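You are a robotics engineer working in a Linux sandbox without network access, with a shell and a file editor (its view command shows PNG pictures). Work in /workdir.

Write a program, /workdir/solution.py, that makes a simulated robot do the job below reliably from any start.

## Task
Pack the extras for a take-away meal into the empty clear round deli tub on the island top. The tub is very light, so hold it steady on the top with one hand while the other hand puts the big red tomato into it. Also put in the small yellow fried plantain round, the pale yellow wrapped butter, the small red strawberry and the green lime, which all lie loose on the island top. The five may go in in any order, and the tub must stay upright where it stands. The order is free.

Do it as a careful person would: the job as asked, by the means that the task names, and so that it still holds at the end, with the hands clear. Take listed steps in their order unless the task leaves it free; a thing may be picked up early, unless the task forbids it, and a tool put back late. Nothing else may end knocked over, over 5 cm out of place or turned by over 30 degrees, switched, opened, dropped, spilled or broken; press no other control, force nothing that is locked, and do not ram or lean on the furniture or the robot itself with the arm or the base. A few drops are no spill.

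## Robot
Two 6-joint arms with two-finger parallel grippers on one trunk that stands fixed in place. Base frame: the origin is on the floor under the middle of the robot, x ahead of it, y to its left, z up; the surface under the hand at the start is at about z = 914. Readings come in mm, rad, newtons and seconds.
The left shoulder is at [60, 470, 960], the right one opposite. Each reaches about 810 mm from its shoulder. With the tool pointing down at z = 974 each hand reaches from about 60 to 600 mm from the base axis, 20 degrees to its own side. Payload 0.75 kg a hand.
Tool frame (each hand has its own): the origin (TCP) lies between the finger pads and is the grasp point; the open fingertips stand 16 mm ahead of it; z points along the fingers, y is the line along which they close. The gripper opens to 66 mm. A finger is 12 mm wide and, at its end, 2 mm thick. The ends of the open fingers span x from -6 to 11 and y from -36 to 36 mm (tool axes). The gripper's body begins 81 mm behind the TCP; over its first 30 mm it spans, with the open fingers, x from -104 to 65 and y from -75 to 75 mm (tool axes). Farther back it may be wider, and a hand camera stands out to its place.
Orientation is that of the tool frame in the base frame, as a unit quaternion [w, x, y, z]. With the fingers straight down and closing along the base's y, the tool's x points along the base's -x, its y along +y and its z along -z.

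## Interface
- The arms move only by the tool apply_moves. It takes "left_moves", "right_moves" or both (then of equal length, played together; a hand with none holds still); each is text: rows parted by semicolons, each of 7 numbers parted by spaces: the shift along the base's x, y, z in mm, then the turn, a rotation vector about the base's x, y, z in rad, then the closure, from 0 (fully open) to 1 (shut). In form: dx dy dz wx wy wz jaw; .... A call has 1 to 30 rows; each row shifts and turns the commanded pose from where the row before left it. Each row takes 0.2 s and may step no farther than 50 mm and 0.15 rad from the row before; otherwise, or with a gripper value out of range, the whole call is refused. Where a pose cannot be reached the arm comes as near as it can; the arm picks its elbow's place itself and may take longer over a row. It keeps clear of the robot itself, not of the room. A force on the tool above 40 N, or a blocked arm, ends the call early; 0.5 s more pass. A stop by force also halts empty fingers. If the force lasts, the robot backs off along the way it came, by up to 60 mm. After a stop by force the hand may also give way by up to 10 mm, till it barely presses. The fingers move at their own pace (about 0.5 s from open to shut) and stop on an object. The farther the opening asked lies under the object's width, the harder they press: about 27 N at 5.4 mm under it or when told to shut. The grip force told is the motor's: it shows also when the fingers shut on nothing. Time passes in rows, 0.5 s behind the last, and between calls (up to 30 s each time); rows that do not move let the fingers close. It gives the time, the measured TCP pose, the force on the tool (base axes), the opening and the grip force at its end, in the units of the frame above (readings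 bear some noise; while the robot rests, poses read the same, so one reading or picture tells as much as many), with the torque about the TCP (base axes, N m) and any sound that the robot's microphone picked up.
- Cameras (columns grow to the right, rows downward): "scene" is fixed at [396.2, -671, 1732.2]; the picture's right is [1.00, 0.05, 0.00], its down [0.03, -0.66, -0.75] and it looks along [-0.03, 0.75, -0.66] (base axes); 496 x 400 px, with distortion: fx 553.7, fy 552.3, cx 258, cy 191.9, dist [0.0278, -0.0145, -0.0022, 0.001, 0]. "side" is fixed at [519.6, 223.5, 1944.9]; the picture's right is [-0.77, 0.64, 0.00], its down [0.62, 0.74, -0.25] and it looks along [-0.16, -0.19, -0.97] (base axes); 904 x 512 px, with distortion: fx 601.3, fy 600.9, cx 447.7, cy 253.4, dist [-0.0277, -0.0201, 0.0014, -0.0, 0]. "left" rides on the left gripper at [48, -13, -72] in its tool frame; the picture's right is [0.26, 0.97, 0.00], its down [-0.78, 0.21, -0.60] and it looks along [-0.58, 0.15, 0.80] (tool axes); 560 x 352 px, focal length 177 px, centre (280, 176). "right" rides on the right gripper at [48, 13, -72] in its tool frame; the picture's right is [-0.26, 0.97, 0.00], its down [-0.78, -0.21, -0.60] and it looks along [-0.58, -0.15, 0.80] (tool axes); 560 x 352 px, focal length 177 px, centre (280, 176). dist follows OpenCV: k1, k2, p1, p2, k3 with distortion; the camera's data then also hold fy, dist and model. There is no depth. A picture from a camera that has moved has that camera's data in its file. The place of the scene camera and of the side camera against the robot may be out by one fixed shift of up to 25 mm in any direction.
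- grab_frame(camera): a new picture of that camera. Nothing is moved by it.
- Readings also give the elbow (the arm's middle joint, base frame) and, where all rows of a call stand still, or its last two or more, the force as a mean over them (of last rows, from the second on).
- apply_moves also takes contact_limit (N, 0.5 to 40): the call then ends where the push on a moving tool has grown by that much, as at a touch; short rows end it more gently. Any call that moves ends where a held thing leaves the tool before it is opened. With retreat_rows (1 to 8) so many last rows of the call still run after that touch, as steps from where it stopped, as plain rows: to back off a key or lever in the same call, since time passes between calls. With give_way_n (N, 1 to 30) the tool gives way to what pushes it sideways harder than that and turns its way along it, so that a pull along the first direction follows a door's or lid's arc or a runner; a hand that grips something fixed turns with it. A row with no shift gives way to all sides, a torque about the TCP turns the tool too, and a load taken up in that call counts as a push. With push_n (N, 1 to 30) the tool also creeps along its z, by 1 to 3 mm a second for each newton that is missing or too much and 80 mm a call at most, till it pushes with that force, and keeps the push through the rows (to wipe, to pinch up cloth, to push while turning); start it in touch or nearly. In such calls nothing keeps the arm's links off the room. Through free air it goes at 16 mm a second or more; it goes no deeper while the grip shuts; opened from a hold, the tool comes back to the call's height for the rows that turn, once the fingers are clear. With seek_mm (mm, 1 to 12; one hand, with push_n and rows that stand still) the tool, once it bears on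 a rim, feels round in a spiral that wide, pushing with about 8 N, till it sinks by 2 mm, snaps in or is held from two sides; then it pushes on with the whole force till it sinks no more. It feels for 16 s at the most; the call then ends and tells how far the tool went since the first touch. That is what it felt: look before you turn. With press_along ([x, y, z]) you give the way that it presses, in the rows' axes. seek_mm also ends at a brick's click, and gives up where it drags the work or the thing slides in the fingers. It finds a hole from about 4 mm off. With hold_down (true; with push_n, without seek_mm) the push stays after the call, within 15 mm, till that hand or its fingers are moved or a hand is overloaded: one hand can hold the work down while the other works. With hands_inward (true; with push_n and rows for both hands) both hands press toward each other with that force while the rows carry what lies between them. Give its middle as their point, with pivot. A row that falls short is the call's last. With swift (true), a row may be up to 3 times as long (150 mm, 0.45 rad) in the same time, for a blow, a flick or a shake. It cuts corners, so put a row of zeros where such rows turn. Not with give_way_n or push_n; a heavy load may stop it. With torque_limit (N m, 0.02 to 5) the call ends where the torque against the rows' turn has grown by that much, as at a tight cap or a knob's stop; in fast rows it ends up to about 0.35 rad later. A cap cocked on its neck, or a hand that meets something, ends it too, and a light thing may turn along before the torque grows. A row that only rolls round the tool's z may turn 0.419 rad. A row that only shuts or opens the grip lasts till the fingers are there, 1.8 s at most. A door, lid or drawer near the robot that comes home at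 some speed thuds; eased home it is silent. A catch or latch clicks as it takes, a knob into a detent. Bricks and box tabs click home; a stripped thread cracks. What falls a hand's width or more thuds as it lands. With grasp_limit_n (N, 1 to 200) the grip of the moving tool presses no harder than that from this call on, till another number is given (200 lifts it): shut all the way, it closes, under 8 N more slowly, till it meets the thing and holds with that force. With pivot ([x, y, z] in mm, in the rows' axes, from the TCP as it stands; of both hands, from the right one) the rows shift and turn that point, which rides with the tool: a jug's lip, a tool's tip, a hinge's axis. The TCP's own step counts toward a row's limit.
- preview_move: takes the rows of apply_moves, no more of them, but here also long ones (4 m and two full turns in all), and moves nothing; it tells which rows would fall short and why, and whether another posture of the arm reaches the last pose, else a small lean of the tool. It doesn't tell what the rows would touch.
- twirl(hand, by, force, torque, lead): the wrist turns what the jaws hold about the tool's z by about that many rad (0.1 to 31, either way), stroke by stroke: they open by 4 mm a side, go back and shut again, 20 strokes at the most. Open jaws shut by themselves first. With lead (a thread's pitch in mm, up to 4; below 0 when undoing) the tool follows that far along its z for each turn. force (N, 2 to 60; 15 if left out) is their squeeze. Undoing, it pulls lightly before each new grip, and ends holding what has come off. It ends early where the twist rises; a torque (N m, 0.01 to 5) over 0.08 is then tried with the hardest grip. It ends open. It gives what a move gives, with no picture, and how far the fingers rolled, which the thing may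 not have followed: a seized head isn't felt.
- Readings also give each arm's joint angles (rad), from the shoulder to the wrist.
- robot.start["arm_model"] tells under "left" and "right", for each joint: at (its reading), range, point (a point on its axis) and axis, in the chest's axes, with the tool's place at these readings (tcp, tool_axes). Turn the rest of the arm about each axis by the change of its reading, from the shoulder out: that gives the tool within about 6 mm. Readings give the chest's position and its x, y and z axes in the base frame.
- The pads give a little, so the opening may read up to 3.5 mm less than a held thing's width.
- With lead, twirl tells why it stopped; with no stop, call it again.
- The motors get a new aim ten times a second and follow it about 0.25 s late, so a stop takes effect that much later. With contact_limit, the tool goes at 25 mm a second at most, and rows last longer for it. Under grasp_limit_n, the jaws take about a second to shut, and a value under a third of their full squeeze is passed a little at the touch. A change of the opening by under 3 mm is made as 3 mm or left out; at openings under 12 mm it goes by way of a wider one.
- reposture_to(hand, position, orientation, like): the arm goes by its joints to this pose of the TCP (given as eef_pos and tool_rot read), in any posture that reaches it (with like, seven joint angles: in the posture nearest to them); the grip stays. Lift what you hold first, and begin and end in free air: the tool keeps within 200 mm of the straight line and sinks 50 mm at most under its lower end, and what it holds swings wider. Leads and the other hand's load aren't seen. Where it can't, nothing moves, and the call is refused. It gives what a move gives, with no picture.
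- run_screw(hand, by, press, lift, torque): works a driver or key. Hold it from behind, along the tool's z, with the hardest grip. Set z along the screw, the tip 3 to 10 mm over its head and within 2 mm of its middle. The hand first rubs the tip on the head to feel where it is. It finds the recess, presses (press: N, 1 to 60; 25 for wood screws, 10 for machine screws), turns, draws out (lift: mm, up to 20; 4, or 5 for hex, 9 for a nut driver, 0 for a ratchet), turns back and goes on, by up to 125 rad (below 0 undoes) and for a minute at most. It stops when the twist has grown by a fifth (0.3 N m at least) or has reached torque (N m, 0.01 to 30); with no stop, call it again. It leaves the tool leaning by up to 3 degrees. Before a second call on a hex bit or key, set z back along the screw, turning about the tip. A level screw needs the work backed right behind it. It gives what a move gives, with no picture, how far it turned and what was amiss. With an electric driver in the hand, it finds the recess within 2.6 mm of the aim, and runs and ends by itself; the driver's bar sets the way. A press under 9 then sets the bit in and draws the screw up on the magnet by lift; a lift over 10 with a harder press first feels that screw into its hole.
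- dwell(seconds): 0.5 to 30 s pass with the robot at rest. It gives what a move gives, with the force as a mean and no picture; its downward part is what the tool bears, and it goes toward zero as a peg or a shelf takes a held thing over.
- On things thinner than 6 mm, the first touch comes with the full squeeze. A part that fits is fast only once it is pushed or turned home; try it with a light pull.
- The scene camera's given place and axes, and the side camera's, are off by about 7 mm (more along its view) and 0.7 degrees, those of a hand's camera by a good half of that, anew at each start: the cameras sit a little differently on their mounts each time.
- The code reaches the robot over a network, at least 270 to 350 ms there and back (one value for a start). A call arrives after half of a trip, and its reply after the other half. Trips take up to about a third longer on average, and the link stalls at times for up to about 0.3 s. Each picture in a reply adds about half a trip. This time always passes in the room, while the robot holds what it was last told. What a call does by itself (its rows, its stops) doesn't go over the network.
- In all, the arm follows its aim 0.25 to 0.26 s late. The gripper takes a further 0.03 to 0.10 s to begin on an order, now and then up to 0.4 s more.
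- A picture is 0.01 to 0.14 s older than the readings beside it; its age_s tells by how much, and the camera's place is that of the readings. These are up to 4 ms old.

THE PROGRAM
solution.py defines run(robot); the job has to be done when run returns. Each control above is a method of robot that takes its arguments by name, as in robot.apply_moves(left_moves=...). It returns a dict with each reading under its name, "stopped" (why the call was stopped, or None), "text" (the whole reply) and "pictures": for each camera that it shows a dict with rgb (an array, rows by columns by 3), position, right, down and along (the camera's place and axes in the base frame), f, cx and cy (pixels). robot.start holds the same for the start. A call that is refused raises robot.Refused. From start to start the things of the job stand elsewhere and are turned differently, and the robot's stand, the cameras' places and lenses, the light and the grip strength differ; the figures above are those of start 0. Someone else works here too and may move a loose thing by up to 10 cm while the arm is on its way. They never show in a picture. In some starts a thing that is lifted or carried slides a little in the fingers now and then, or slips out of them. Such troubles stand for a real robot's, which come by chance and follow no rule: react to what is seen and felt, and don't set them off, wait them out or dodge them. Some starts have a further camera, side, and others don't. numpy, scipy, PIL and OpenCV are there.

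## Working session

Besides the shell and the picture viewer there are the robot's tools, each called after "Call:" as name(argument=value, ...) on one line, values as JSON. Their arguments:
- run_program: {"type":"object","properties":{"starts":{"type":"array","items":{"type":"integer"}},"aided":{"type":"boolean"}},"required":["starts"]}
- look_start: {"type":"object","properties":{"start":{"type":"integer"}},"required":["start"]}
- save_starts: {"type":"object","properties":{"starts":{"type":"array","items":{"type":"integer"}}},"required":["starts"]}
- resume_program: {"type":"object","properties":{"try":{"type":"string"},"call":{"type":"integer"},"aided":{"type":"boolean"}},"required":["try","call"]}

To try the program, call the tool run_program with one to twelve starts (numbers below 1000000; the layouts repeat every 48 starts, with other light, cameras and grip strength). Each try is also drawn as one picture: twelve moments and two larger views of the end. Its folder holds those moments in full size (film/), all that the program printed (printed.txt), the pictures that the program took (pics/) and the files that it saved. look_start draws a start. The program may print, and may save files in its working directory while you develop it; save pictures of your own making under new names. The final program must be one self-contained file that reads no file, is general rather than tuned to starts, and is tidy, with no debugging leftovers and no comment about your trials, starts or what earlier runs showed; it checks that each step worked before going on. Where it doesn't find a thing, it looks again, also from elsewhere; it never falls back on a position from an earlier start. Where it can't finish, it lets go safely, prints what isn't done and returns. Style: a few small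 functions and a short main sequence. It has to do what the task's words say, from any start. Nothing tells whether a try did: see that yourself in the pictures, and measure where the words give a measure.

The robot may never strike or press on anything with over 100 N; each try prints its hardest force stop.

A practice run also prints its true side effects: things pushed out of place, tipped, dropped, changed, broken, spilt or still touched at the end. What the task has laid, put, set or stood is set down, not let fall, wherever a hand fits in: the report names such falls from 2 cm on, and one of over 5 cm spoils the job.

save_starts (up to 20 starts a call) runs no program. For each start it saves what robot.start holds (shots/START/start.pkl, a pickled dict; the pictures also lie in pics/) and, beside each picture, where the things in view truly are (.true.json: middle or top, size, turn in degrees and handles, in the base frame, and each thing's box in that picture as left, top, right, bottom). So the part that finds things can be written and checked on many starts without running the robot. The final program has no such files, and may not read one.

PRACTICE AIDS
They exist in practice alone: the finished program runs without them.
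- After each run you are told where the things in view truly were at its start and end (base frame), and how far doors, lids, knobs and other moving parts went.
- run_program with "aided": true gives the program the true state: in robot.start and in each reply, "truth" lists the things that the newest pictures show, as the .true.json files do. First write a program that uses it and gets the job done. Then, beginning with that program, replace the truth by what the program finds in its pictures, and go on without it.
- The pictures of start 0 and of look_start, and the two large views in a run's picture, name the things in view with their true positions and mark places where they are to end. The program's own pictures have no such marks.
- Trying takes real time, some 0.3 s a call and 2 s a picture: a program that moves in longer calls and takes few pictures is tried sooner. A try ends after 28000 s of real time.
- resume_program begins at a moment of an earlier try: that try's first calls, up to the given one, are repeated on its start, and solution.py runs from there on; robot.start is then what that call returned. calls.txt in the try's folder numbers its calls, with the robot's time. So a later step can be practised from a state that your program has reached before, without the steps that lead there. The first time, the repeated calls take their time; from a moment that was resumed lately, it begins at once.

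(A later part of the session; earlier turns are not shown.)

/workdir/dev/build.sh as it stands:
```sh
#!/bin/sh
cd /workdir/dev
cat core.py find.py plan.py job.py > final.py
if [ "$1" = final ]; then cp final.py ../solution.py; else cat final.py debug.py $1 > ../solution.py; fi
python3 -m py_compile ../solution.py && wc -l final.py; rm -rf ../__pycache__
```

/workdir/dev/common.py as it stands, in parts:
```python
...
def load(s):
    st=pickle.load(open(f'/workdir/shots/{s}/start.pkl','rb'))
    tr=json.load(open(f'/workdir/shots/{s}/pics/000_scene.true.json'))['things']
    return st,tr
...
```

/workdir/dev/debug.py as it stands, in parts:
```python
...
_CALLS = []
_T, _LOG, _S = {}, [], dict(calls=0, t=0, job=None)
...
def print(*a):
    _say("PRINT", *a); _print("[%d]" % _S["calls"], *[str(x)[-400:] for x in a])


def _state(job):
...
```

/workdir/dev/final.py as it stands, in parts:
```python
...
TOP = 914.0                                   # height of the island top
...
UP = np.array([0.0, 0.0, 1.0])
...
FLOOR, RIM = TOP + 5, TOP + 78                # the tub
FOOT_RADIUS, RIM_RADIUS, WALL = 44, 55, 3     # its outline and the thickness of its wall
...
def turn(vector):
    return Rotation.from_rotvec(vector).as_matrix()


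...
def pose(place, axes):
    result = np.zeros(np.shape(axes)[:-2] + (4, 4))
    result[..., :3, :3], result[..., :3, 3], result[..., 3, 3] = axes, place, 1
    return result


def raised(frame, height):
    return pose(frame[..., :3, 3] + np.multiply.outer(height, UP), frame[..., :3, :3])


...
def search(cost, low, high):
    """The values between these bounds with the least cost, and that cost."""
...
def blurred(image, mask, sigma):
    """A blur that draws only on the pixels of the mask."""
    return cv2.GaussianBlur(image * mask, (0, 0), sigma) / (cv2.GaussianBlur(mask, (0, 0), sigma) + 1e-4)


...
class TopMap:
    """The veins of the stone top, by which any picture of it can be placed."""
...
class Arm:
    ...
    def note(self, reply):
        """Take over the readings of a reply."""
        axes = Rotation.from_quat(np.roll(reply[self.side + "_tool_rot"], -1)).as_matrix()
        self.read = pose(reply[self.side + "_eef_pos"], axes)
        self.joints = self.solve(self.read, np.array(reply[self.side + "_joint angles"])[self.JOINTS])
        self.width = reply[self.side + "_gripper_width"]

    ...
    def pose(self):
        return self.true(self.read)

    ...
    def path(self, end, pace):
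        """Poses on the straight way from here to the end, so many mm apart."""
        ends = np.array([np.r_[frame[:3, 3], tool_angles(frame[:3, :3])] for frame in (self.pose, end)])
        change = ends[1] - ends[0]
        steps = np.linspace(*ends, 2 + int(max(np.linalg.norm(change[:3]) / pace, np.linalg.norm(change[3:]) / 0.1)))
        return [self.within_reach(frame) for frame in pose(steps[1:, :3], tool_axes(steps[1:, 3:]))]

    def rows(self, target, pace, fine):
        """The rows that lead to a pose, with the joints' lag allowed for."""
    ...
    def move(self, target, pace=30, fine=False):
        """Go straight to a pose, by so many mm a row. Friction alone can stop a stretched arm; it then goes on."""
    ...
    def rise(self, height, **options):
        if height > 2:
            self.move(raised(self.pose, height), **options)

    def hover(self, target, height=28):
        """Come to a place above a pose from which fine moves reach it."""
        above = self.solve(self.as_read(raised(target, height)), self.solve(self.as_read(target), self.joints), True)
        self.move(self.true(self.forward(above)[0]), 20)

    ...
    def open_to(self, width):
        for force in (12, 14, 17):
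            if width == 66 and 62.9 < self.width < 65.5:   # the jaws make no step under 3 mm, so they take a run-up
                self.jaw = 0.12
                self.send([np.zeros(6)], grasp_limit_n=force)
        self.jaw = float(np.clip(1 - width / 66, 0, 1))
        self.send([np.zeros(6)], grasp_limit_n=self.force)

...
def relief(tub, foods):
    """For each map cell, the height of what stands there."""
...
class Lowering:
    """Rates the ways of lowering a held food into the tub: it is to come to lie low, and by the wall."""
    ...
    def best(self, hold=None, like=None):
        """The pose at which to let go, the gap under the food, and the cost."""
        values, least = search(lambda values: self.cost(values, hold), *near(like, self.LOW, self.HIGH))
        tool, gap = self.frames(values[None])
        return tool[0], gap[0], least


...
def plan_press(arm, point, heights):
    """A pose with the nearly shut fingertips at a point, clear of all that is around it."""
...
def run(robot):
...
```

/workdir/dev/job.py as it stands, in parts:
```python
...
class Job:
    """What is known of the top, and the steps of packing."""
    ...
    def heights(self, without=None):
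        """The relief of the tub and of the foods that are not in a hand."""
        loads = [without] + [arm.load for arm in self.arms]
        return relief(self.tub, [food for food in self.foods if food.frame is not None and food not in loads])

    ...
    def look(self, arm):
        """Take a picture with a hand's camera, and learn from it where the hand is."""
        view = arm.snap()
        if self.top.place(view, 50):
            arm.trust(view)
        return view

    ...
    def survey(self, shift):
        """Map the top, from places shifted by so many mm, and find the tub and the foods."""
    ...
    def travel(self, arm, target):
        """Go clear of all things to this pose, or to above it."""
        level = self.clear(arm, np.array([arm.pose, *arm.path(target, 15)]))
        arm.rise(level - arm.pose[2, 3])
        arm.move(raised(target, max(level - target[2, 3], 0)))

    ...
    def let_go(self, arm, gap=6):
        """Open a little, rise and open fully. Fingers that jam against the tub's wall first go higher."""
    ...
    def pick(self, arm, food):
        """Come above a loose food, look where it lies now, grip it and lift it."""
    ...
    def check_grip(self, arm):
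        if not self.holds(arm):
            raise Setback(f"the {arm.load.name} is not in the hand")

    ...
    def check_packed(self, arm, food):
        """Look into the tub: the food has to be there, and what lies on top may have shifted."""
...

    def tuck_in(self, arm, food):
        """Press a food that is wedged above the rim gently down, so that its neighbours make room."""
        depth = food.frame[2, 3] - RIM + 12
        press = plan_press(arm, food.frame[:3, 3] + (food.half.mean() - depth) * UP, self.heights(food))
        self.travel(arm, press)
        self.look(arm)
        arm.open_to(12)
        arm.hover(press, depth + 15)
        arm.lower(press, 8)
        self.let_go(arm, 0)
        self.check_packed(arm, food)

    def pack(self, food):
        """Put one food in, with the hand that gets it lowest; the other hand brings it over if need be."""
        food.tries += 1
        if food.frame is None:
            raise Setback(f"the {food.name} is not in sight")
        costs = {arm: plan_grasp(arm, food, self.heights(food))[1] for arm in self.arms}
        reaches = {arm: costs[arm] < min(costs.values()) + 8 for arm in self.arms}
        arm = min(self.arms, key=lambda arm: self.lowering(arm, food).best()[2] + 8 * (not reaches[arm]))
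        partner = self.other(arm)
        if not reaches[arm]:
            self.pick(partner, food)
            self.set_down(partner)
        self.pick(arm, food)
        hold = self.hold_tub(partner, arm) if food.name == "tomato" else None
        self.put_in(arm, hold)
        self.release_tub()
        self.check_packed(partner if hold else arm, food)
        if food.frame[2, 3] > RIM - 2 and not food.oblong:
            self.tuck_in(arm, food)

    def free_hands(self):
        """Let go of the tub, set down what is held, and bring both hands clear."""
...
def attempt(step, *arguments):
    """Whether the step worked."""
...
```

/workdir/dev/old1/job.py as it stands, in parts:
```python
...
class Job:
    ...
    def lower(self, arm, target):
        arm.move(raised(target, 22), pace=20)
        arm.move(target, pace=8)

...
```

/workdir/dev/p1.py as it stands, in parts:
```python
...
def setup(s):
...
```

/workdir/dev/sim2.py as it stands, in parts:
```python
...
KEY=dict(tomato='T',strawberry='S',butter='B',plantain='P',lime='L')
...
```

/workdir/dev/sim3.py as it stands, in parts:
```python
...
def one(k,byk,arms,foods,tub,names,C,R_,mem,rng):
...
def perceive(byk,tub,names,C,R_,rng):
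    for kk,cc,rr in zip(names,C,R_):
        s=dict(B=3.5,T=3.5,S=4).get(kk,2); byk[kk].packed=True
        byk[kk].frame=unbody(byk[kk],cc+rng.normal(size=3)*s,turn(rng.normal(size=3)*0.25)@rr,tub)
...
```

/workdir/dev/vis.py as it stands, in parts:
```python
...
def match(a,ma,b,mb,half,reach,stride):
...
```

View /tmp/m.png

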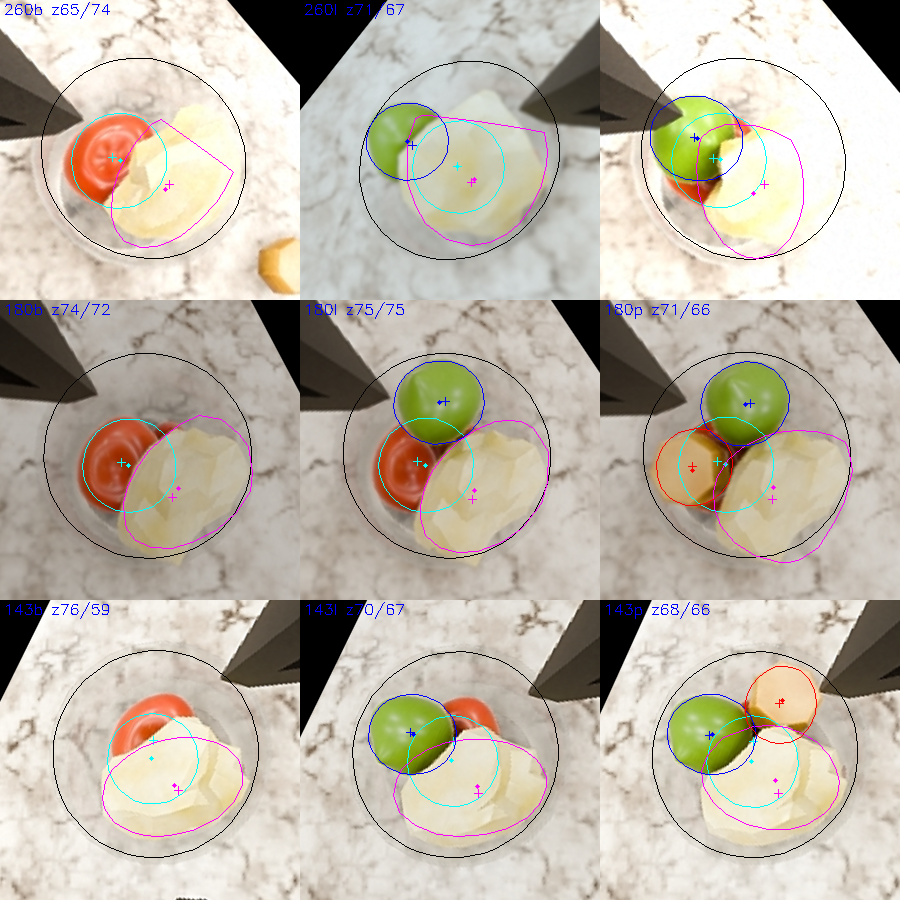

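```bash
cd /workdir/dev; cat > rs.py <<'E'


# resume harness: restore the job's state from an earlier try's logs
import glob as _glob, re as _re
def _restore(robot):
    now = robot.start
    for d in _glob.glob("/workdir/runs/%s*" % _FROM):
        start, calls = _pickle.load(open(d + "/calls.pkl", "rb"))
        hit = [n for n, c in enumerate(calls) if c[0] == "apply_moves" and np.allclose(c[2]["left_eef_pos"], now["left_eef_pos"], atol=.6)
               and np.allclose(c[2]["right_eef_pos"], now["right_eef_pos"], atol=.6) and abs(c[2]["time_s"] - now["time_s"]) < 3]
        if hit: break
    else: raise Exception("no state")
    n = hit[-1] + 1
    log, (grey, weight, bare, sp) = _pickle.load(open(d + "/log.pkl", "rb"))
    robot.start = start; job = Job(robot)
    top = TopMap(); top.grey, top.weight, top.bare = np.float32(grey), np.float32(weight), bare; top.known = np.float32(top.weight > 0)
    top.veins = (blurred(top.grey, top.known, 1.2) - blurred(top.grey, top.known, 6)) * top.known
    e = [e for e in log if e["call"] > n + _AHEAD][0]
    job.top, job.scene_pose, job.tub = top, sp, e["tub"]
    for f in job.foods: f.frame, f.packed = e["foods"][f.name]; f.tries = int(f.packed)
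    for arm, h in zip(job.arms, e["hands"]):
        arm.mount = h[4]; arm.note(now)
        reply = calls[e["call"] - 1][2] if arm.side + "_eef_pos" in calls[e["call"] - 1][2] else None
        arm.note([c[2] for c in calls[:e["call"]] if arm.side + "_eef_pos" in c[2]][-1])
        arm.error = pose(h[0][:3, 3] - arm.read[:3, 3], arm.read[:3, :3].T @ h[0][:3, :3]); arm.note(now)
    _T.update(calls[n - 1][3])
    print("restored", d, n); _state(job)
    return job
def _ends(tag):
    tub = np.array([*_T["deli tub"]["centre"][:2], TOP])
    print(tag, tub[:2], *["| %s r%.0f b%.0f z%.0f t%d" % (k[0], np.hypot(*p[:2]), np.degrees(np.arctan2(p[1], p[0])), p[2], _T[k]["tilt"]) for k in ("butter", "lime", "plantain") for p in [np.array(_T[k]["centre"]) - tub]])
E
cat > rs1.py <<'E'
_FROM, _AHEAD = "034", 3
def _plain_run(robot):
    job = _restore(robot); food = job.foods[4]
    arm = min(job.arms, key=lambda a: np.linalg.norm(a.pose[:2, 3] - job.tub))
    _ends("before")
    for _ in range(2):
        if food.frame[2, 3] > RIM + 2: attempt(job.tuck_in, arm, food); _ends("after")
    job.free_hands()
E
python3 - <<'E'
import re
s=open('job.py').read()
old=s[s.index("    def tuck_in"):s.index("    def pack(")]
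new='''    def tuck_in(self, arm, food):
        """Press gently on a food that is wedged above the rim: off the rim, and down between its neighbours."""
        depth, out = food.frame[2, 3] - RIM + 12, np.r_[food.frame[:2, 3] - self.tub, 0]
        crown = food.frame[:3, 3] + food.half.mean() * UP
        inward = -out * max(1 - (RIM_RADIUS - 10 - food.half[0]) / np.linalg.norm(out), 0)
        press = plan_press(arm, crown + inward - depth * UP, self.heights(food))
        self.travel(arm, press)
        self.look(arm)
        arm.open_to(12)
        touch = pose(press[:3, 3] - inward + (depth - 6) * UP, press[:3, :3])
        arm.hover(touch, 21)
        arm.lower(touch, 4)
        arm.move(pose(press[:3, 3] + (depth - 9) * UP, press[:3, :3]), 4, True)
        arm.lower(press, 8)
        self.let_go(arm, 0)
        self.check_packed(arm, food)

'''
open('job.py','w').write(s.replace(old,new))
E
./build.sh "rs.py rs1.py"; for s in 189 219 212 192; do grep -n "tuck_in\|check_packed.*plantain" ../runs/034_start$s/log.txt | tr '\n' ' '; echo; done; sed -n 176,184p ../runs/034_start189/calls.txt | cut -c1-100
```

```text
1154 final.py
178:[196 359s] -- check_packed left plantain 182:[201 370s] -- tuck_in left plantain 195:[212 394s] -- check_packed left plantain 
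208:[226 414s] -- check_packed left plantain 212:[231 426s] -- tuck_in left plantain 225:[242 449s] -- check_packed left plantain 
176:[192 356s] -- tuck_in left lime 219:[233 431s] -- check_packed left plantain 223:[236 436s] -- tuck_in left plantain 238:[249 462s] -- check_packed left plantain 
151:[179 343s] -- tuck_in left lime 192:[216 413s] -- check_packed left plantain 196:[219 419s] -- tuck_in left plantain 211:[231 443s] -- check_packed left plantain 
176 327.3 s apply_moves
177 327.6 s grab_frame
178 329.1 s apply_moves
179 330.3 s apply_moves
180 331.3 s apply_moves
181 334.6 s apply_moves
182 336.0 s apply_moves
183 338.5 s apply_moves
184 343.8 s apply_moves
```

Call:
resume_program(try="034_start189", call=199, aided=true)

```text
start 189: the program ran to its end; ended at 443 s after 41 calls; force stops 0; side effects: none; picture: runs/035_start189/film.png
truly, at the start (base frame, mm): empty deli tub middle [509.0, 108.0, 953.0], turned 140.0 degrees; tomato middle [361.0, 246.0, 938.0], turned 178.0 degrees; fried plantain round middle [408.0, -33.0, 928.0], turned -170.0 degrees; wrapped butter middle [491.0, -23.0, 945.0], turned 169.0 degrees; hulled strawberry middle [427.0, -111.0, 927.0], turned -66.0 degrees; lime middle [362.0, -308.0, 933.0], turned 53.0 degrees
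truly, at the end (base frame, mm): empty deli tub middle [519.0, 99.0, 953.0], turned 119.0 degrees; tomato middle [511.0, 110.0, 942.0], turned -115.0 degrees; fried plantain round middle [558.0, 116.0, 1006.0], turned 91.0 degrees; wrapped butter middle [518.0, 82.0, 982.0], turned 61.0 degrees; hulled strawberry middle [509.0, 73.0, 931.0], turned 16.0 degrees; lime middle [506.0, 124.0, 985.0], turned 85.0 degrees; lid middle [598.0, -525.0, 1032.0], turned 180.0 degrees; yogurt tub middle [598.0, -525.0, 974.0], turned 180.0 degrees; lid middle [683.0, -443.0, 1113.0], turned -170.0 degrees; kitchen scale tare button middle [644.0, 405.0, 933.0], slid to -0.0 (shut 0.0, open 2.0); oil bottle middle [683.0, -443.0, 1016.0], turned -170.0 degrees; empty blue sachet middle [510.0, -715.0, 925.0], turned -150.0 degrees; vacuum flask lid middle [683.0, -608.0, 1071.0], turned 155.0 degrees
truly, parts that move: lunch box drawer slides from 0 (shut) to 298 (open) mm: 0 at the start, 0 to 0 on the way, 0 at the end; kitchen scale tare button slides from 0 (shut) to 2 (open) mm: -0 at the start, -0 to -0 on the way, -0 at the end; probe thermometer on button slides from 0 (shut) to 3 (open) mm: -0 at the start, -0 to -0 on the way, -0 at the end; linen top drawer slides from 0 (shut) to 298 (open) mm: -0 at the start, -0 to -0 on the way, -0 at the end; cutlery top drawer slides from 0 (shut) to 298 (open) mm: 0 at the start, 0 to 0 on the way, 0 at the end
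[0] restored /workdir/runs/034_start189 199
[0] before [507. 101.] | b r18 b-90 z72 t65 | l r27 b96 z70 t52 | p r39 b32 z93 t48
[20] after [513.  95.] | b r19 b-106 z72 t67 | l r28 b120 z71 t16 | p r36 b28 z92 t49
[37] after [519.  99.] | b r17 b-93 z68 t63 | l r28 b117 z71 t16 | p r43 b24 z92 t32
```

```bash
cd /workdir/dev; python3 - <<'E'
s=open('job.py').read()
old=s[s.index("    def tuck_in"):s.index("    def pack(")]
new='''    def tuck_in(self, arm, food):
        """Press a food that is wedged above the rim gently down, so that its neighbours make room."""
        depth = food.frame[2, 3] - RIM + 12
        press = plan_press(arm, food.frame[:3, 3] + (food.half.mean() - depth) * UP, self.heights(food))
        self.travel(arm, press)
        self.look(arm)
        arm.open_to(12)
        arm.hover(press, depth + 15)
        arm.lower(press, 8)
        self.let_go(arm, 0)
        self.check_packed(arm, food)

'''
open('job.py','w').write(s.replace(old,new))
E
./build.sh; cat > sim4.py <<'E'
exec(open('sim3.py').read().split("def simulate(n)")[0])
TUCK=0
def simulate(n):
    s=n%48; arms,foods,tub=setup(s); rng=np.random.default_rng(n); byk={KEY[f.name]:f for f in foods}
    names,C,R_,mem=[],[],[],{}; info=[]; rel={}
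    for k in ORDER:
        perceive(byk,tub,names,C,R_,rng); mem,i,rel[k]=one(k,byk,arms,foods,tub,names,C,R_,mem,rng); info.append(i)
    z={k:(c+r@[0,0,6*(k=='B')])[2] for k,c,r in zip(names,C,R_)}; r={k:np.hypot(*c[:2]) for k,c in zip(names,C)}
    print(n,np.array([z[k] for k in ORDER]),np.array([r[k] for k in ORDER]),np.array([rel[k] for k in ORDER]),flush=True)
    return [[d[k] for k in ORDER] for d in (z,r,rel)]
for x in sys.argv[3:]: exec(open(x).read() if x.endswith('.py') else x)
o=np.array([simulate(s) for s in eval(sys.argv[2])]); m=o[:,0].max(1)
print(sys.argv[3:],'z',o[:,0].mean(0),'r',o[:,1].mean(0),'rel',o[:,2].mean(0),'max pct',np.percentile(m,[10,25,50,75,90,100]),'r>35',(o[:,1].max(1)>35).sum(),'out',(o[:,1].max(1)>47).sum())
E
cat > r4.sh <<'E'
run(){ python3 sim4.py final.py "range(0,48,2)" "ORDER='$1'" > /tmp/o_$1.txt 2>&1; tail -n1 /tmp/o_$1.txt; }
while [ $# -gt 0 ]; do run "$1" & if [ $# -gt 1 ]; then run "$2"; shift; fi; wait; shift; done
E
time sh r4.sh PLSBT PLSTB TPBLS STBLP
```

```text
1149 final.py
["ORDER='PLSTB'"] z [21. 26. 21. 59. 88.] r [21. 22. 28. 20. 30.] rel [52. 67. 49. 68. 99.] max pct [ 82.  84.  88.  90.  94. 101.] r>35 4 out 0
["ORDER='PLSBT'"] z [20. 27. 21. 64. 91.] r [20. 22. 29. 19. 29.] rel [ 52.  67.  49.  92. 105.] max pct [ 81.  84.  93.  96.  98. 100.] r>35 1 out 0
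["ORDER='STBLP'"] z [18. 32. 74. 72. 74.] r [23. 16. 25. 29. 32.] rel [41. 65. 92. 95. 92.] max pct [74. 77. 81. 84. 86. 90.] r>35 3 out 0
["ORDER='TPBLS'"] z [30. 49. 82. 72. 66.] r [16. 27. 24. 29. 36.] rel [60. 79. 93. 95. 89.] max pct [80. 81. 84. 89. 91. 93.] r>35 20 out 0
real	5m48.319s
user	10m51.066s
sys	0m28.072s
```

```bash
cd /workdir/dev; time sh r4.sh BLPST SLBPT LBPTS PBLTS
```

```text
["ORDER='BLPST'"] z [36. 54. 70. 53. 87.] r [15. 27. 29. 35. 25.] rel [78. 79. 84. 74. 93.] max pct [83. 84. 86. 88. 92. 97.] r>35 11 out 0
["ORDER='SLBPT'"] z [18. 27. 55. 57. 88.] r [23. 21. 21. 29. 27.] rel [ 41.  62.  90.  84. 100.] max pct [82. 83. 88. 93. 95. 98.] r>35 1 out 0
["ORDER='LBPTS'"] z [26. 52. 58. 86. 65.] r [20. 22. 28. 27. 37.] rel [56. 89. 81. 96. 84.] max pct [ 81.  83.  86.  88.  91. 100.] r>35 18 out 0
["ORDER='PBLTS'"] z [20. 46. 60. 91. 50.] r [19. 21. 27. 28. 34.] rel [ 52.  84.  81. 101.  79.] max pct [86. 89. 90. 92. 98. 99.] r>35 12 out 0
real	5m36.840s
user	10m29.270s
sys	0m26.442s
```

```bash
cd /workdir/dev; cat e11.py; python3 e11.py 028 029 034; python3 - <<'E'
import numpy as np
B=np.load('butter_pts.npy')+[0,0,6]
from scipy.spatial import ConvexHull
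E=ConvexHull(B).equations
print(B.min(0).round(),B.max(0).round())
print('width across y at (z rows, x cols)'); xs=np.arange(-30,31,5); print('   ',xs)
for z in range(25,-31,-5):
    row=[]
    for x in xs:
        c=-(E[:,0]*x+E[:,2]*z+E[:,3]); hi=(c/E[:,1])[E[:,1]>1e-6].min(); lo=(c/E[:,1])[E[:,1]<-1e-6].max(); row.append(max(hi-lo,0))
    print('%3d'%z,np.int32(row))
E
```

```text
# butter grasps in the butter's true frame, from the hand's read pose corrected by the tub's offset
import pickle,sys,glob,re,os,numpy as np
exec(open('core.py').read())
np.set_printoptions(precision=0,suppress=True,linewidth=220)
rows=[]
for run in sorted(sum([glob.glob('/workdir/runs/'+a+'*') for a in sys.argv[1:]],[])):
    if not os.path.exists(run+'/calls.pkl'): continue
    start,C=pickle.load(open(run+'/calls.pkl','rb')); L=open(run+'/log.txt').read().split('\n')
    if not C[-1][3]: continue
    LOG,_=pickle.load(open(run+'/log.pkl','rb'))
    num=lambda l:int(re.match(r'\[ *(\d+)',l).group(1))
    for k,l in enumerate(L):
        if 'follow butter' in l:
            seg=[]
            for m in L[k+1:]:
                if '== ' in m or 'follow' in m or 'check_packed' in m: break
                seg.append(m)
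            j=[m for m in seg if re.search(r'jaw \w+ 0.0 ->',m)]; lo=[m for m in seg if 'lowered' in m]
            if not j: continue
            w,F=map(float,j[0].split()[-2:]); slip=[m for m in seg if 'left the tool' in m]
            g=[np.array(x.split(),float) for x in re.findall(r'\[([^\]]*)\]',lo[0])[1:4]]
            e=[e for e in LOG if e['call']<=num(lo[0])][-1]; T=e['truth']['butter']; est=e['foods']['butter'][0]
            if T['tilt']>20: continue
            # map bias near the butter from the other loose foods and the tub
            P=[(np.array(e['truth'][f]['centre'][:2]),e['foods'][f][0][:2,3]) for f in ('lime','plantain') if not e['foods'][f][1]]
            W=np.array([1/np.linalg.norm(a-T['centre'][:2])**2 for a,b in P]); bias=W@np.array([b-a for a,b in P])/W.sum()
            tcp=g[0]+[*e['tub'],TOP]+g[2]; ax=tool_axes(np.radians(g[1])); B=turn(UP*np.radians(T['yaw']))
            tip=(tcp+16*ax[:,2]-[*(bias+T['centre'][:2]),TOP])@B; z=ax[:,2]@B; y=ax[:,1]@B
            d=(np.array(C[num(j[0])-1][3]['butter']['centre'])-T['centre'])@B
            rows.append((np.degrees(np.arctan2(z[0],-z[2])),'%-7s w9 %4.1f F%4.1f tip x%3.0f z%3.0f lean%4.0f yawoff%4.0f %s'%(run.split('/')[-1].replace('start',''),w+.25*(F-9),F,tip[0],tip[2],np.degrees(np.arctan2(z[0],-z[2])),np.degrees(np.arctan(y[0]/y[1])),'SLIP' if slip else '')))
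for r in sorted(rows): print(r[1])
028_164 w9 46.6 F 7.9 tip x-12 z 21 lean -52 yawoff  -2 
034_219 w9 45.5 F 9.1 tip x-13 z 15 lean -49 yawoff   7 
029_209 w9 45.9 F 8.5 tip x-15 z 20 lean -46 yawoff   6 
028_142 w9 46.0 F 8.7 tip x-11 z 19 lean -46 yawoff  11 
034_219 w9 45.2 F 9.5 tip x-11 z 15 lean -46 yawoff   4 
034_260 w9 46.2 F 9.0 tip x -8 z 13 lean -46 yawoff   4 
028_161 w9 46.0 F 9.9 tip x-18 z 18 lean -45 yawoff   6 
029_175 w9 46.5 F10.7 tip x-15 z 19 lean -44 yawoff  -2 
029_189 w9 45.6 F 7.9 tip x-13 z 20 lean -44 yawoff   3 SLIP
028_147 w9 46.1 F 9.0 tip x-10 z 16 lean -44 yawoff  -0 
028_140 w9 46.2 F 9.0 tip x-14 z 19 lean -44 yawoff   5 
028_141 w9 45.8 F 7.2 tip x-14 z 20 lean -44 yawoff   0 
028_147 w9 46.2 F 8.9 tip x-11 z 18 lean -43 yawoff   1 
029_175 w9 46.7 F 9.4 tip x-16 z 18 lean -42 yawoff   5 
034_189 w9 44.3 F 8.1 tip x-13 z 12 lean -40 yawoff   3 
034_192 w9 41.1 F 8.3 tip x -2 z  9 lean -29 yawoff  -9 SLIP
028_144 w9 45.9 F 7.6 tip x -4 z 13 lean -20 yawoff   0 
029_192 w9 42.5 F 7.9 tip x -2 z 12 lean -16 yawoff  -7 SLIP
034_260 w9 43.7 F 8.8 tip x  1 z 11 lean  29 yawoff   4 
034_212 w9 42.2 F 9.9 tip x  5 z 11 lean  32 yawoff   4 
028_164 w9 42.2 F 7.8 tip x  7 z 12 lean  36 yawoff   1 
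034_260 w9 42.2 F 9.1 tip x  5 z 13 lean  38 yawoff   0 SLIP
028_148 w9 41.3 F 4.9 tip x 10 z 19 lean  40 yawoff   6 
029_196 w9 44.4 F 7.3 tip x  9 z 18 lean  40 yawoff   7 
034_196 w9 43.2 F 9.2 tip x  6 z 12 lean  41 yawoff   5 
028_143 w9 44.2 F 7.8 tip x 12 z 17 lean  42 yawoff  14 
029_200 w9 47.9 F 9.5 tip x  6 z 20 lean  43 yawoff  20 
028_152 w9 42.4 F 9.2 tip x 13 z 18 lean  43 yawoff  -4 
034_200 w9 43.9 F 9.7 tip x  9 z 15 lean  44 yawoff   7 
034_180 w9 41.7 F 9.9 tip x 13 z 14 lean  44 yawoff   7 
034_214 w9 43.9 F 6.8 tip x  9 z 15 lean  44 yawoff   1 
034_170 w9 42.8 F 8.1 tip x 10 z 15 lean  44 yawoff   1 
029_180 w9 40.1 F 9.0 tip x 15 z 20 lean  45 yawoff   7 SLIP
028_146 w9 42.0 F 9.5 tip x 14 z 20 lean  45 yawoff   0 
029_194 w9 42.9 F 7.2 tip x 14 z 16 lean  46 yawoff  -1 
034_180 w9 42.3 F 9.4 tip x 12 z 14 lean  47 yawoff   3 
029_207 w9 43.7 F 7.3 tip x 11 z 18 lean  49 yawoff   7 
029_185 w9 43.0 F 8.0 tip x 14 z 19 lean  50 yawoff   3 
028_159 w9 43.7 F 9.8 tip x  9 z 20 lean  51 yawoff  -0 
029_180 w9 40.2 F 9.3 tip x 18 z 21 lean  61 yawoff  25 SLIP
[-36. -25. -25.] [37. 23. 36.]
width across y at (z rows, x cols)
    [-30 -25 -20 -15 -10  -5   0   5  10  15  20  25  30]
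 25 [ 0  0 23 29 32 31 29 27 23 16  0  0  0]
 20 [ 0 17 30 34 36 35 35 34 31 27 20  3  0]
 15 [ 0 28 34 37 39 39 38 37 35 33 30 22  1]
 10 [19 31 36 39 41 41 40 39 38 36 34 29 13]
  5 [24 34 39 42 43 44 42 41 40 38 36 32 22]
  0 [24 35 41 44 45 46 44 43 41 39 37 34 27]
 -5 [22 34 40 44 47 47 46 44 43 41 39 35 30]
-10 [19 33 39 43 46 47 47 46 44 41 39 36 30]
-15 [14 30 37 41 45 46 46 45 44 41 39 36 29]
-20 [ 8 24 34 39 43 44 44 43 42 40 37 33 24]
-25 [ 0 16 28 35 38 40 40 39 38 36 33 26  5]
-30 [ 0  6 18 25 30 31 31 30 30 26 21  0  0]<stdin>:10: RuntimeWarning: divide by zero encountered in divide
<stdin>:10: RuntimeWarning: invalid value encountered in divide
```

```bash
cd /workdir/dev; cat > e12.py <<'E'
# opening over time while a food is held
import pickle,sys,glob,re,os,numpy as np
food=sys.argv[1]; rows=[]
for run in sorted(sum([glob.glob('/workdir/runs/'+a+'*') for a in sys.argv[2:]],[])):
    if not os.path.exists(run+'/calls.pkl'): continue
    start,C=pickle.load(open(run+'/calls.pkl','rb')); L=open(run+'/log.txt').read().split('\n')
    num=lambda l:int(re.match(r'\[ *(\d+)',l).group(1))
    for k,l in enumerate(L):
        if 'follow '+food in l:
            seg=[]
            for m in L[k+1:]:
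                if '== ' in m or 'follow' in m or 'check_packed' in m or '-- pick' in m: break
                seg.append(m)
            j=[m for m in seg if re.search(r'jaw \w+ 0.0 ->',m)]
            if not j: continue
            side=j[0].split()[-5]; n=num(j[0])-1; t0=C[n][2]['time_s']; out=''; w0=C[n][2][side+'_gripper_width']; last=-9
            for c in C[n:]:
                if c[0]!='apply_moves' or side+'_moves' not in c[1]: continue
                if not c[1][side+'_moves'].endswith('1.00000'): break
                t=c[2]['time_s']-t0
                if t-last>2.5 or c[2]['stopped']: out+=' %.0fs:%.1f'%(t,c[2][side+'_gripper_width']); last=t
                if c[2]['stopped']: out+=' STOP z%d'%(c[2][side+'_eef_pos'][2]-914); break
            rows.append((w0,run.split('/')[-1].replace('start','')+out))
for r in sorted(rows): print(r[1])
E
python3 e12.py butter 028 029 034
```

```text
029_189 0s:0.0
029_180 0s:40.1 2s:19.7 STOP z55
029_180 0s:40.1 4s:15.6 STOP z150
034_192 0s:41.3 4s:40.7 12s:40.3 15s:19.3 STOP z141
034_180 0s:41.5 3s:41.1 8s:40.5 12s:40.5 15s:40.5
028_146 0s:41.9 3s:41.6 8s:40.8 12s:40.6 16s:40.6
034_212 0s:42.0 4s:41.8 9s:39.9 14s:39.9 16s:39.9
034_180 0s:42.2 4s:41.8 9s:41.8 13s:41.8 16s:41.8
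034_260 0s:42.2 4s:20.7 STOP z96
028_148 0s:42.3 4s:41.1 10s:41.1 16s:41.1 20s:41.1
028_152 0s:42.4 3s:42.4 10s:39.2 16s:39.2 19s:36.8
028_164 0s:42.5 3s:42.2 6s:42.2 10s:42.2 13s:42.2
029_192 0s:42.8 3s:42.4 9s:19.6 STOP z145
034_170 0s:43.0 4s:42.4 9s:42.4 13s:42.4 16s:42.4
034_196 0s:43.2 4s:43.2 10s:43.2 14s:42.7 17s:42.7
029_185 0s:43.3 3s:42.2 8s:42.2 12s:42.2 16s:42.2
029_194 0s:43.4 3s:42.9 8s:42.9 12s:42.9 16s:42.9
028_159 0s:43.5 3s:43.2 9s:43.2 12s:43.2 16s:43.2
034_200 0s:43.7 4s:43.6 11s:43.6 15s:43.6 18s:43.6
034_260 0s:43.7 4s:43.3 9s:42.9 12s:42.9 15s:42.9
029_207 0s:44.1 3s:43.7 9s:43.7 13s:43.7 16s:43.7
034_214 0s:44.4 4s:43.8 10s:43.8 14s:43.8 17s:43.8
028_143 0s:44.5 4s:39.8 10s:39.8 14s:39.8 17s:39.8
034_189 0s:44.5 4s:43.8 10s:44.0 14s:44.0 17s:43.8
029_196 0s:44.8 3s:43.6 10s:43.6 15s:43.6 18s:43.6 21s:43.6 24s:41.9
034_219 0s:45.1 4s:44.8 6s:44.8 9s:44.8 13s:44.8
034_219 0s:45.5 4s:45.1 10s:45.1 14s:45.1 18s:45.1
028_161 0s:45.8 3s:45.7 10s:45.7 14s:45.7 17s:45.7
029_189 0s:45.9 4s:30.7 STOP z139
029_209 0s:46.0 3s:45.6 9s:45.6 14s:45.6 16s:45.6
028_142 0s:46.1 3s:46.0 9s:45.6 13s:45.6 17s:45.4
028_147 0s:46.1 3s:46.0 7s:45.9 11s:45.9 15s:45.9
029_175 0s:46.1 3s:45.7 8s:45.7 12s:45.7 16s:45.7
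028_140 0s:46.2 3s:46.0 10s:46.0 14s:46.0 17s:46.0
028_144 0s:46.2 3s:45.5 10s:44.4 14s:44.4 18s:44.4
028_147 0s:46.2 3s:46.1 8s:46.1 12s:46.1
034_260 0s:46.2 4s:45.9 9s:45.9 12s:45.9 16s:45.9
028_141 0s:46.3 3s:46.0 8s:46.0 12s:46.0 16s:46.0
029_175 0s:46.6 3s:45.7 8s:45.7 11s:45.7
028_164 0s:46.9 3s:46.2 10s:46.2 16s:46.2 19s:45.9
029_200 0s:47.8 3s:45.0 9s:45.0 14s:45.0 17s:45.0
029_189 0s:56.3 3s:56.2 7s:55.4 10s:55.4
029_180 0s:58.1 3s:57.5 9s:55.4 12s:55.4 16s:55.4
029_180 0s:60.9 3s:59.8 7s:59.8 11s:59.8
029_189 0s:62.2 3s:56.3 9s:56.3 13s:56.3 16s:56.3
029_196 0s:64.2 4s:63.7 9s:63.7 12s:63.7 16s:63.7
```

```bash
cd /workdir/dev; cat > x2.py <<'E'


_plain_grasp = plan_grasp
_V = dict(along=0, up=0)
def plan_grasp(arm, food, heights, like=None):
    tool, cost = _plain_grasp(arm, food, heights, like)
    way = food.frame[:3, 1] * np.sign(food.frame[:3, 1] @ tool[:3, 2])
    return pose(tool[:3, 3] + _V["along"] * way + _V["up"] * UP, tool[:3, :3]), cost
def _plain_run(robot):
    job = Job(robot); job.survey(0); food = job.foods[2]; res = []
    arm = min(job.arms, key=lambda arm: plan_grasp(arm, food, job.heights(food))[1])
    def trial(r):
        job.pick(arm, food); start = arm.pose; r["w"] = arm.width
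        grip_call = [c for c in _CALLS if c[0] == "apply_moves" and "grasp_limit_n" in c[1]][-1]; r["w0"] = grip_call[2][arm.side + "_gripper_width"]; r["F"] = grip_call[2][arm.side + "_grasp_force"]
        k = _CALLS.index(grip_call) if False else max(i for i, c in enumerate(_CALLS) if c is grip_call); T = _CALLS[k - 1][3]["butter"]
        B = turn(UP * np.radians(T["yaw"])); z = start[:3, 2] @ B; r["lean"] = np.degrees(np.arctan2(z[0], -z[2])); r["tilt"] = T["tilt"]
        y = start[:3, 1] @ B; r["yawoff"] = np.degrees(np.arctan(y[0] / y[1]))
        tip = (np.linalg.inv(food.frame) @ food.frame @ np.linalg.inv(arm.grip) @ [0, 0, 16, 1]); r["tip"] = ((food.frame @ tip)[:3] - [*food.frame[:2, 3], TOP]) @ B
        r["esterr"] = (food.frame[:3, 3] - T["centre"] - [*(job.tub - _T["deli tub"]["centre"][:2]), 0]) @ B
        xy = food.frame[:2, 3]; place = food.frame @ np.linalg.inv(arm.grip)
        release = Lowering(arm, food, arm.grip, xy, relief(xy, [])).best()[0]
        r["slip"] = 1
        arm.rise(35); arm.move(pose([*release[:2, 3], max(release[2, 3], TOP + 115)], release[:3, :3])); r["w1"] = arm.width
        arm.move(raised(start, 35)); job.check_grip(arm); r["w2"] = arm.width; r["slip"] = 0; r["tilt2"] = _T["butter"]["tilt"]
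        arm.hover(place); arm.lower(place); job.let_go(arm)
    for along, up in [(-12, 2), (0, 0), (-20, 4), (6, 4), (-12, -2), (0, 5), (-12, 2), (-20, 0), (-6, 0), (0, 0)]:
        _V.update(along=along, up=up); r = dict(_V); res.append(r)
        if not attempt(trial, r):
            attempt(job.free_hands); food.tries = 2; attempt(job.survey, 0)
            if _T["butter"]["tilt"] > 20 or food.frame is None or food.packed: break
            food.tries = 0; food.frame = pose([*food.frame[:2, 3], TOP + 28], turn(UP * np.radians(_T["butter"]["yaw"] + 90)))
    attempt(job.free_hands)
    _pickle.dump(res, open("res.pkl", "wb"))
E
./build.sh x2.py; grep -n "def run" -A14 job.py | head -3
```

```text
1149 final.py
307:def run(robot):
308-    job = Job(robot)
309-    for shift in [0, 20, -20, 40] * 4:
```

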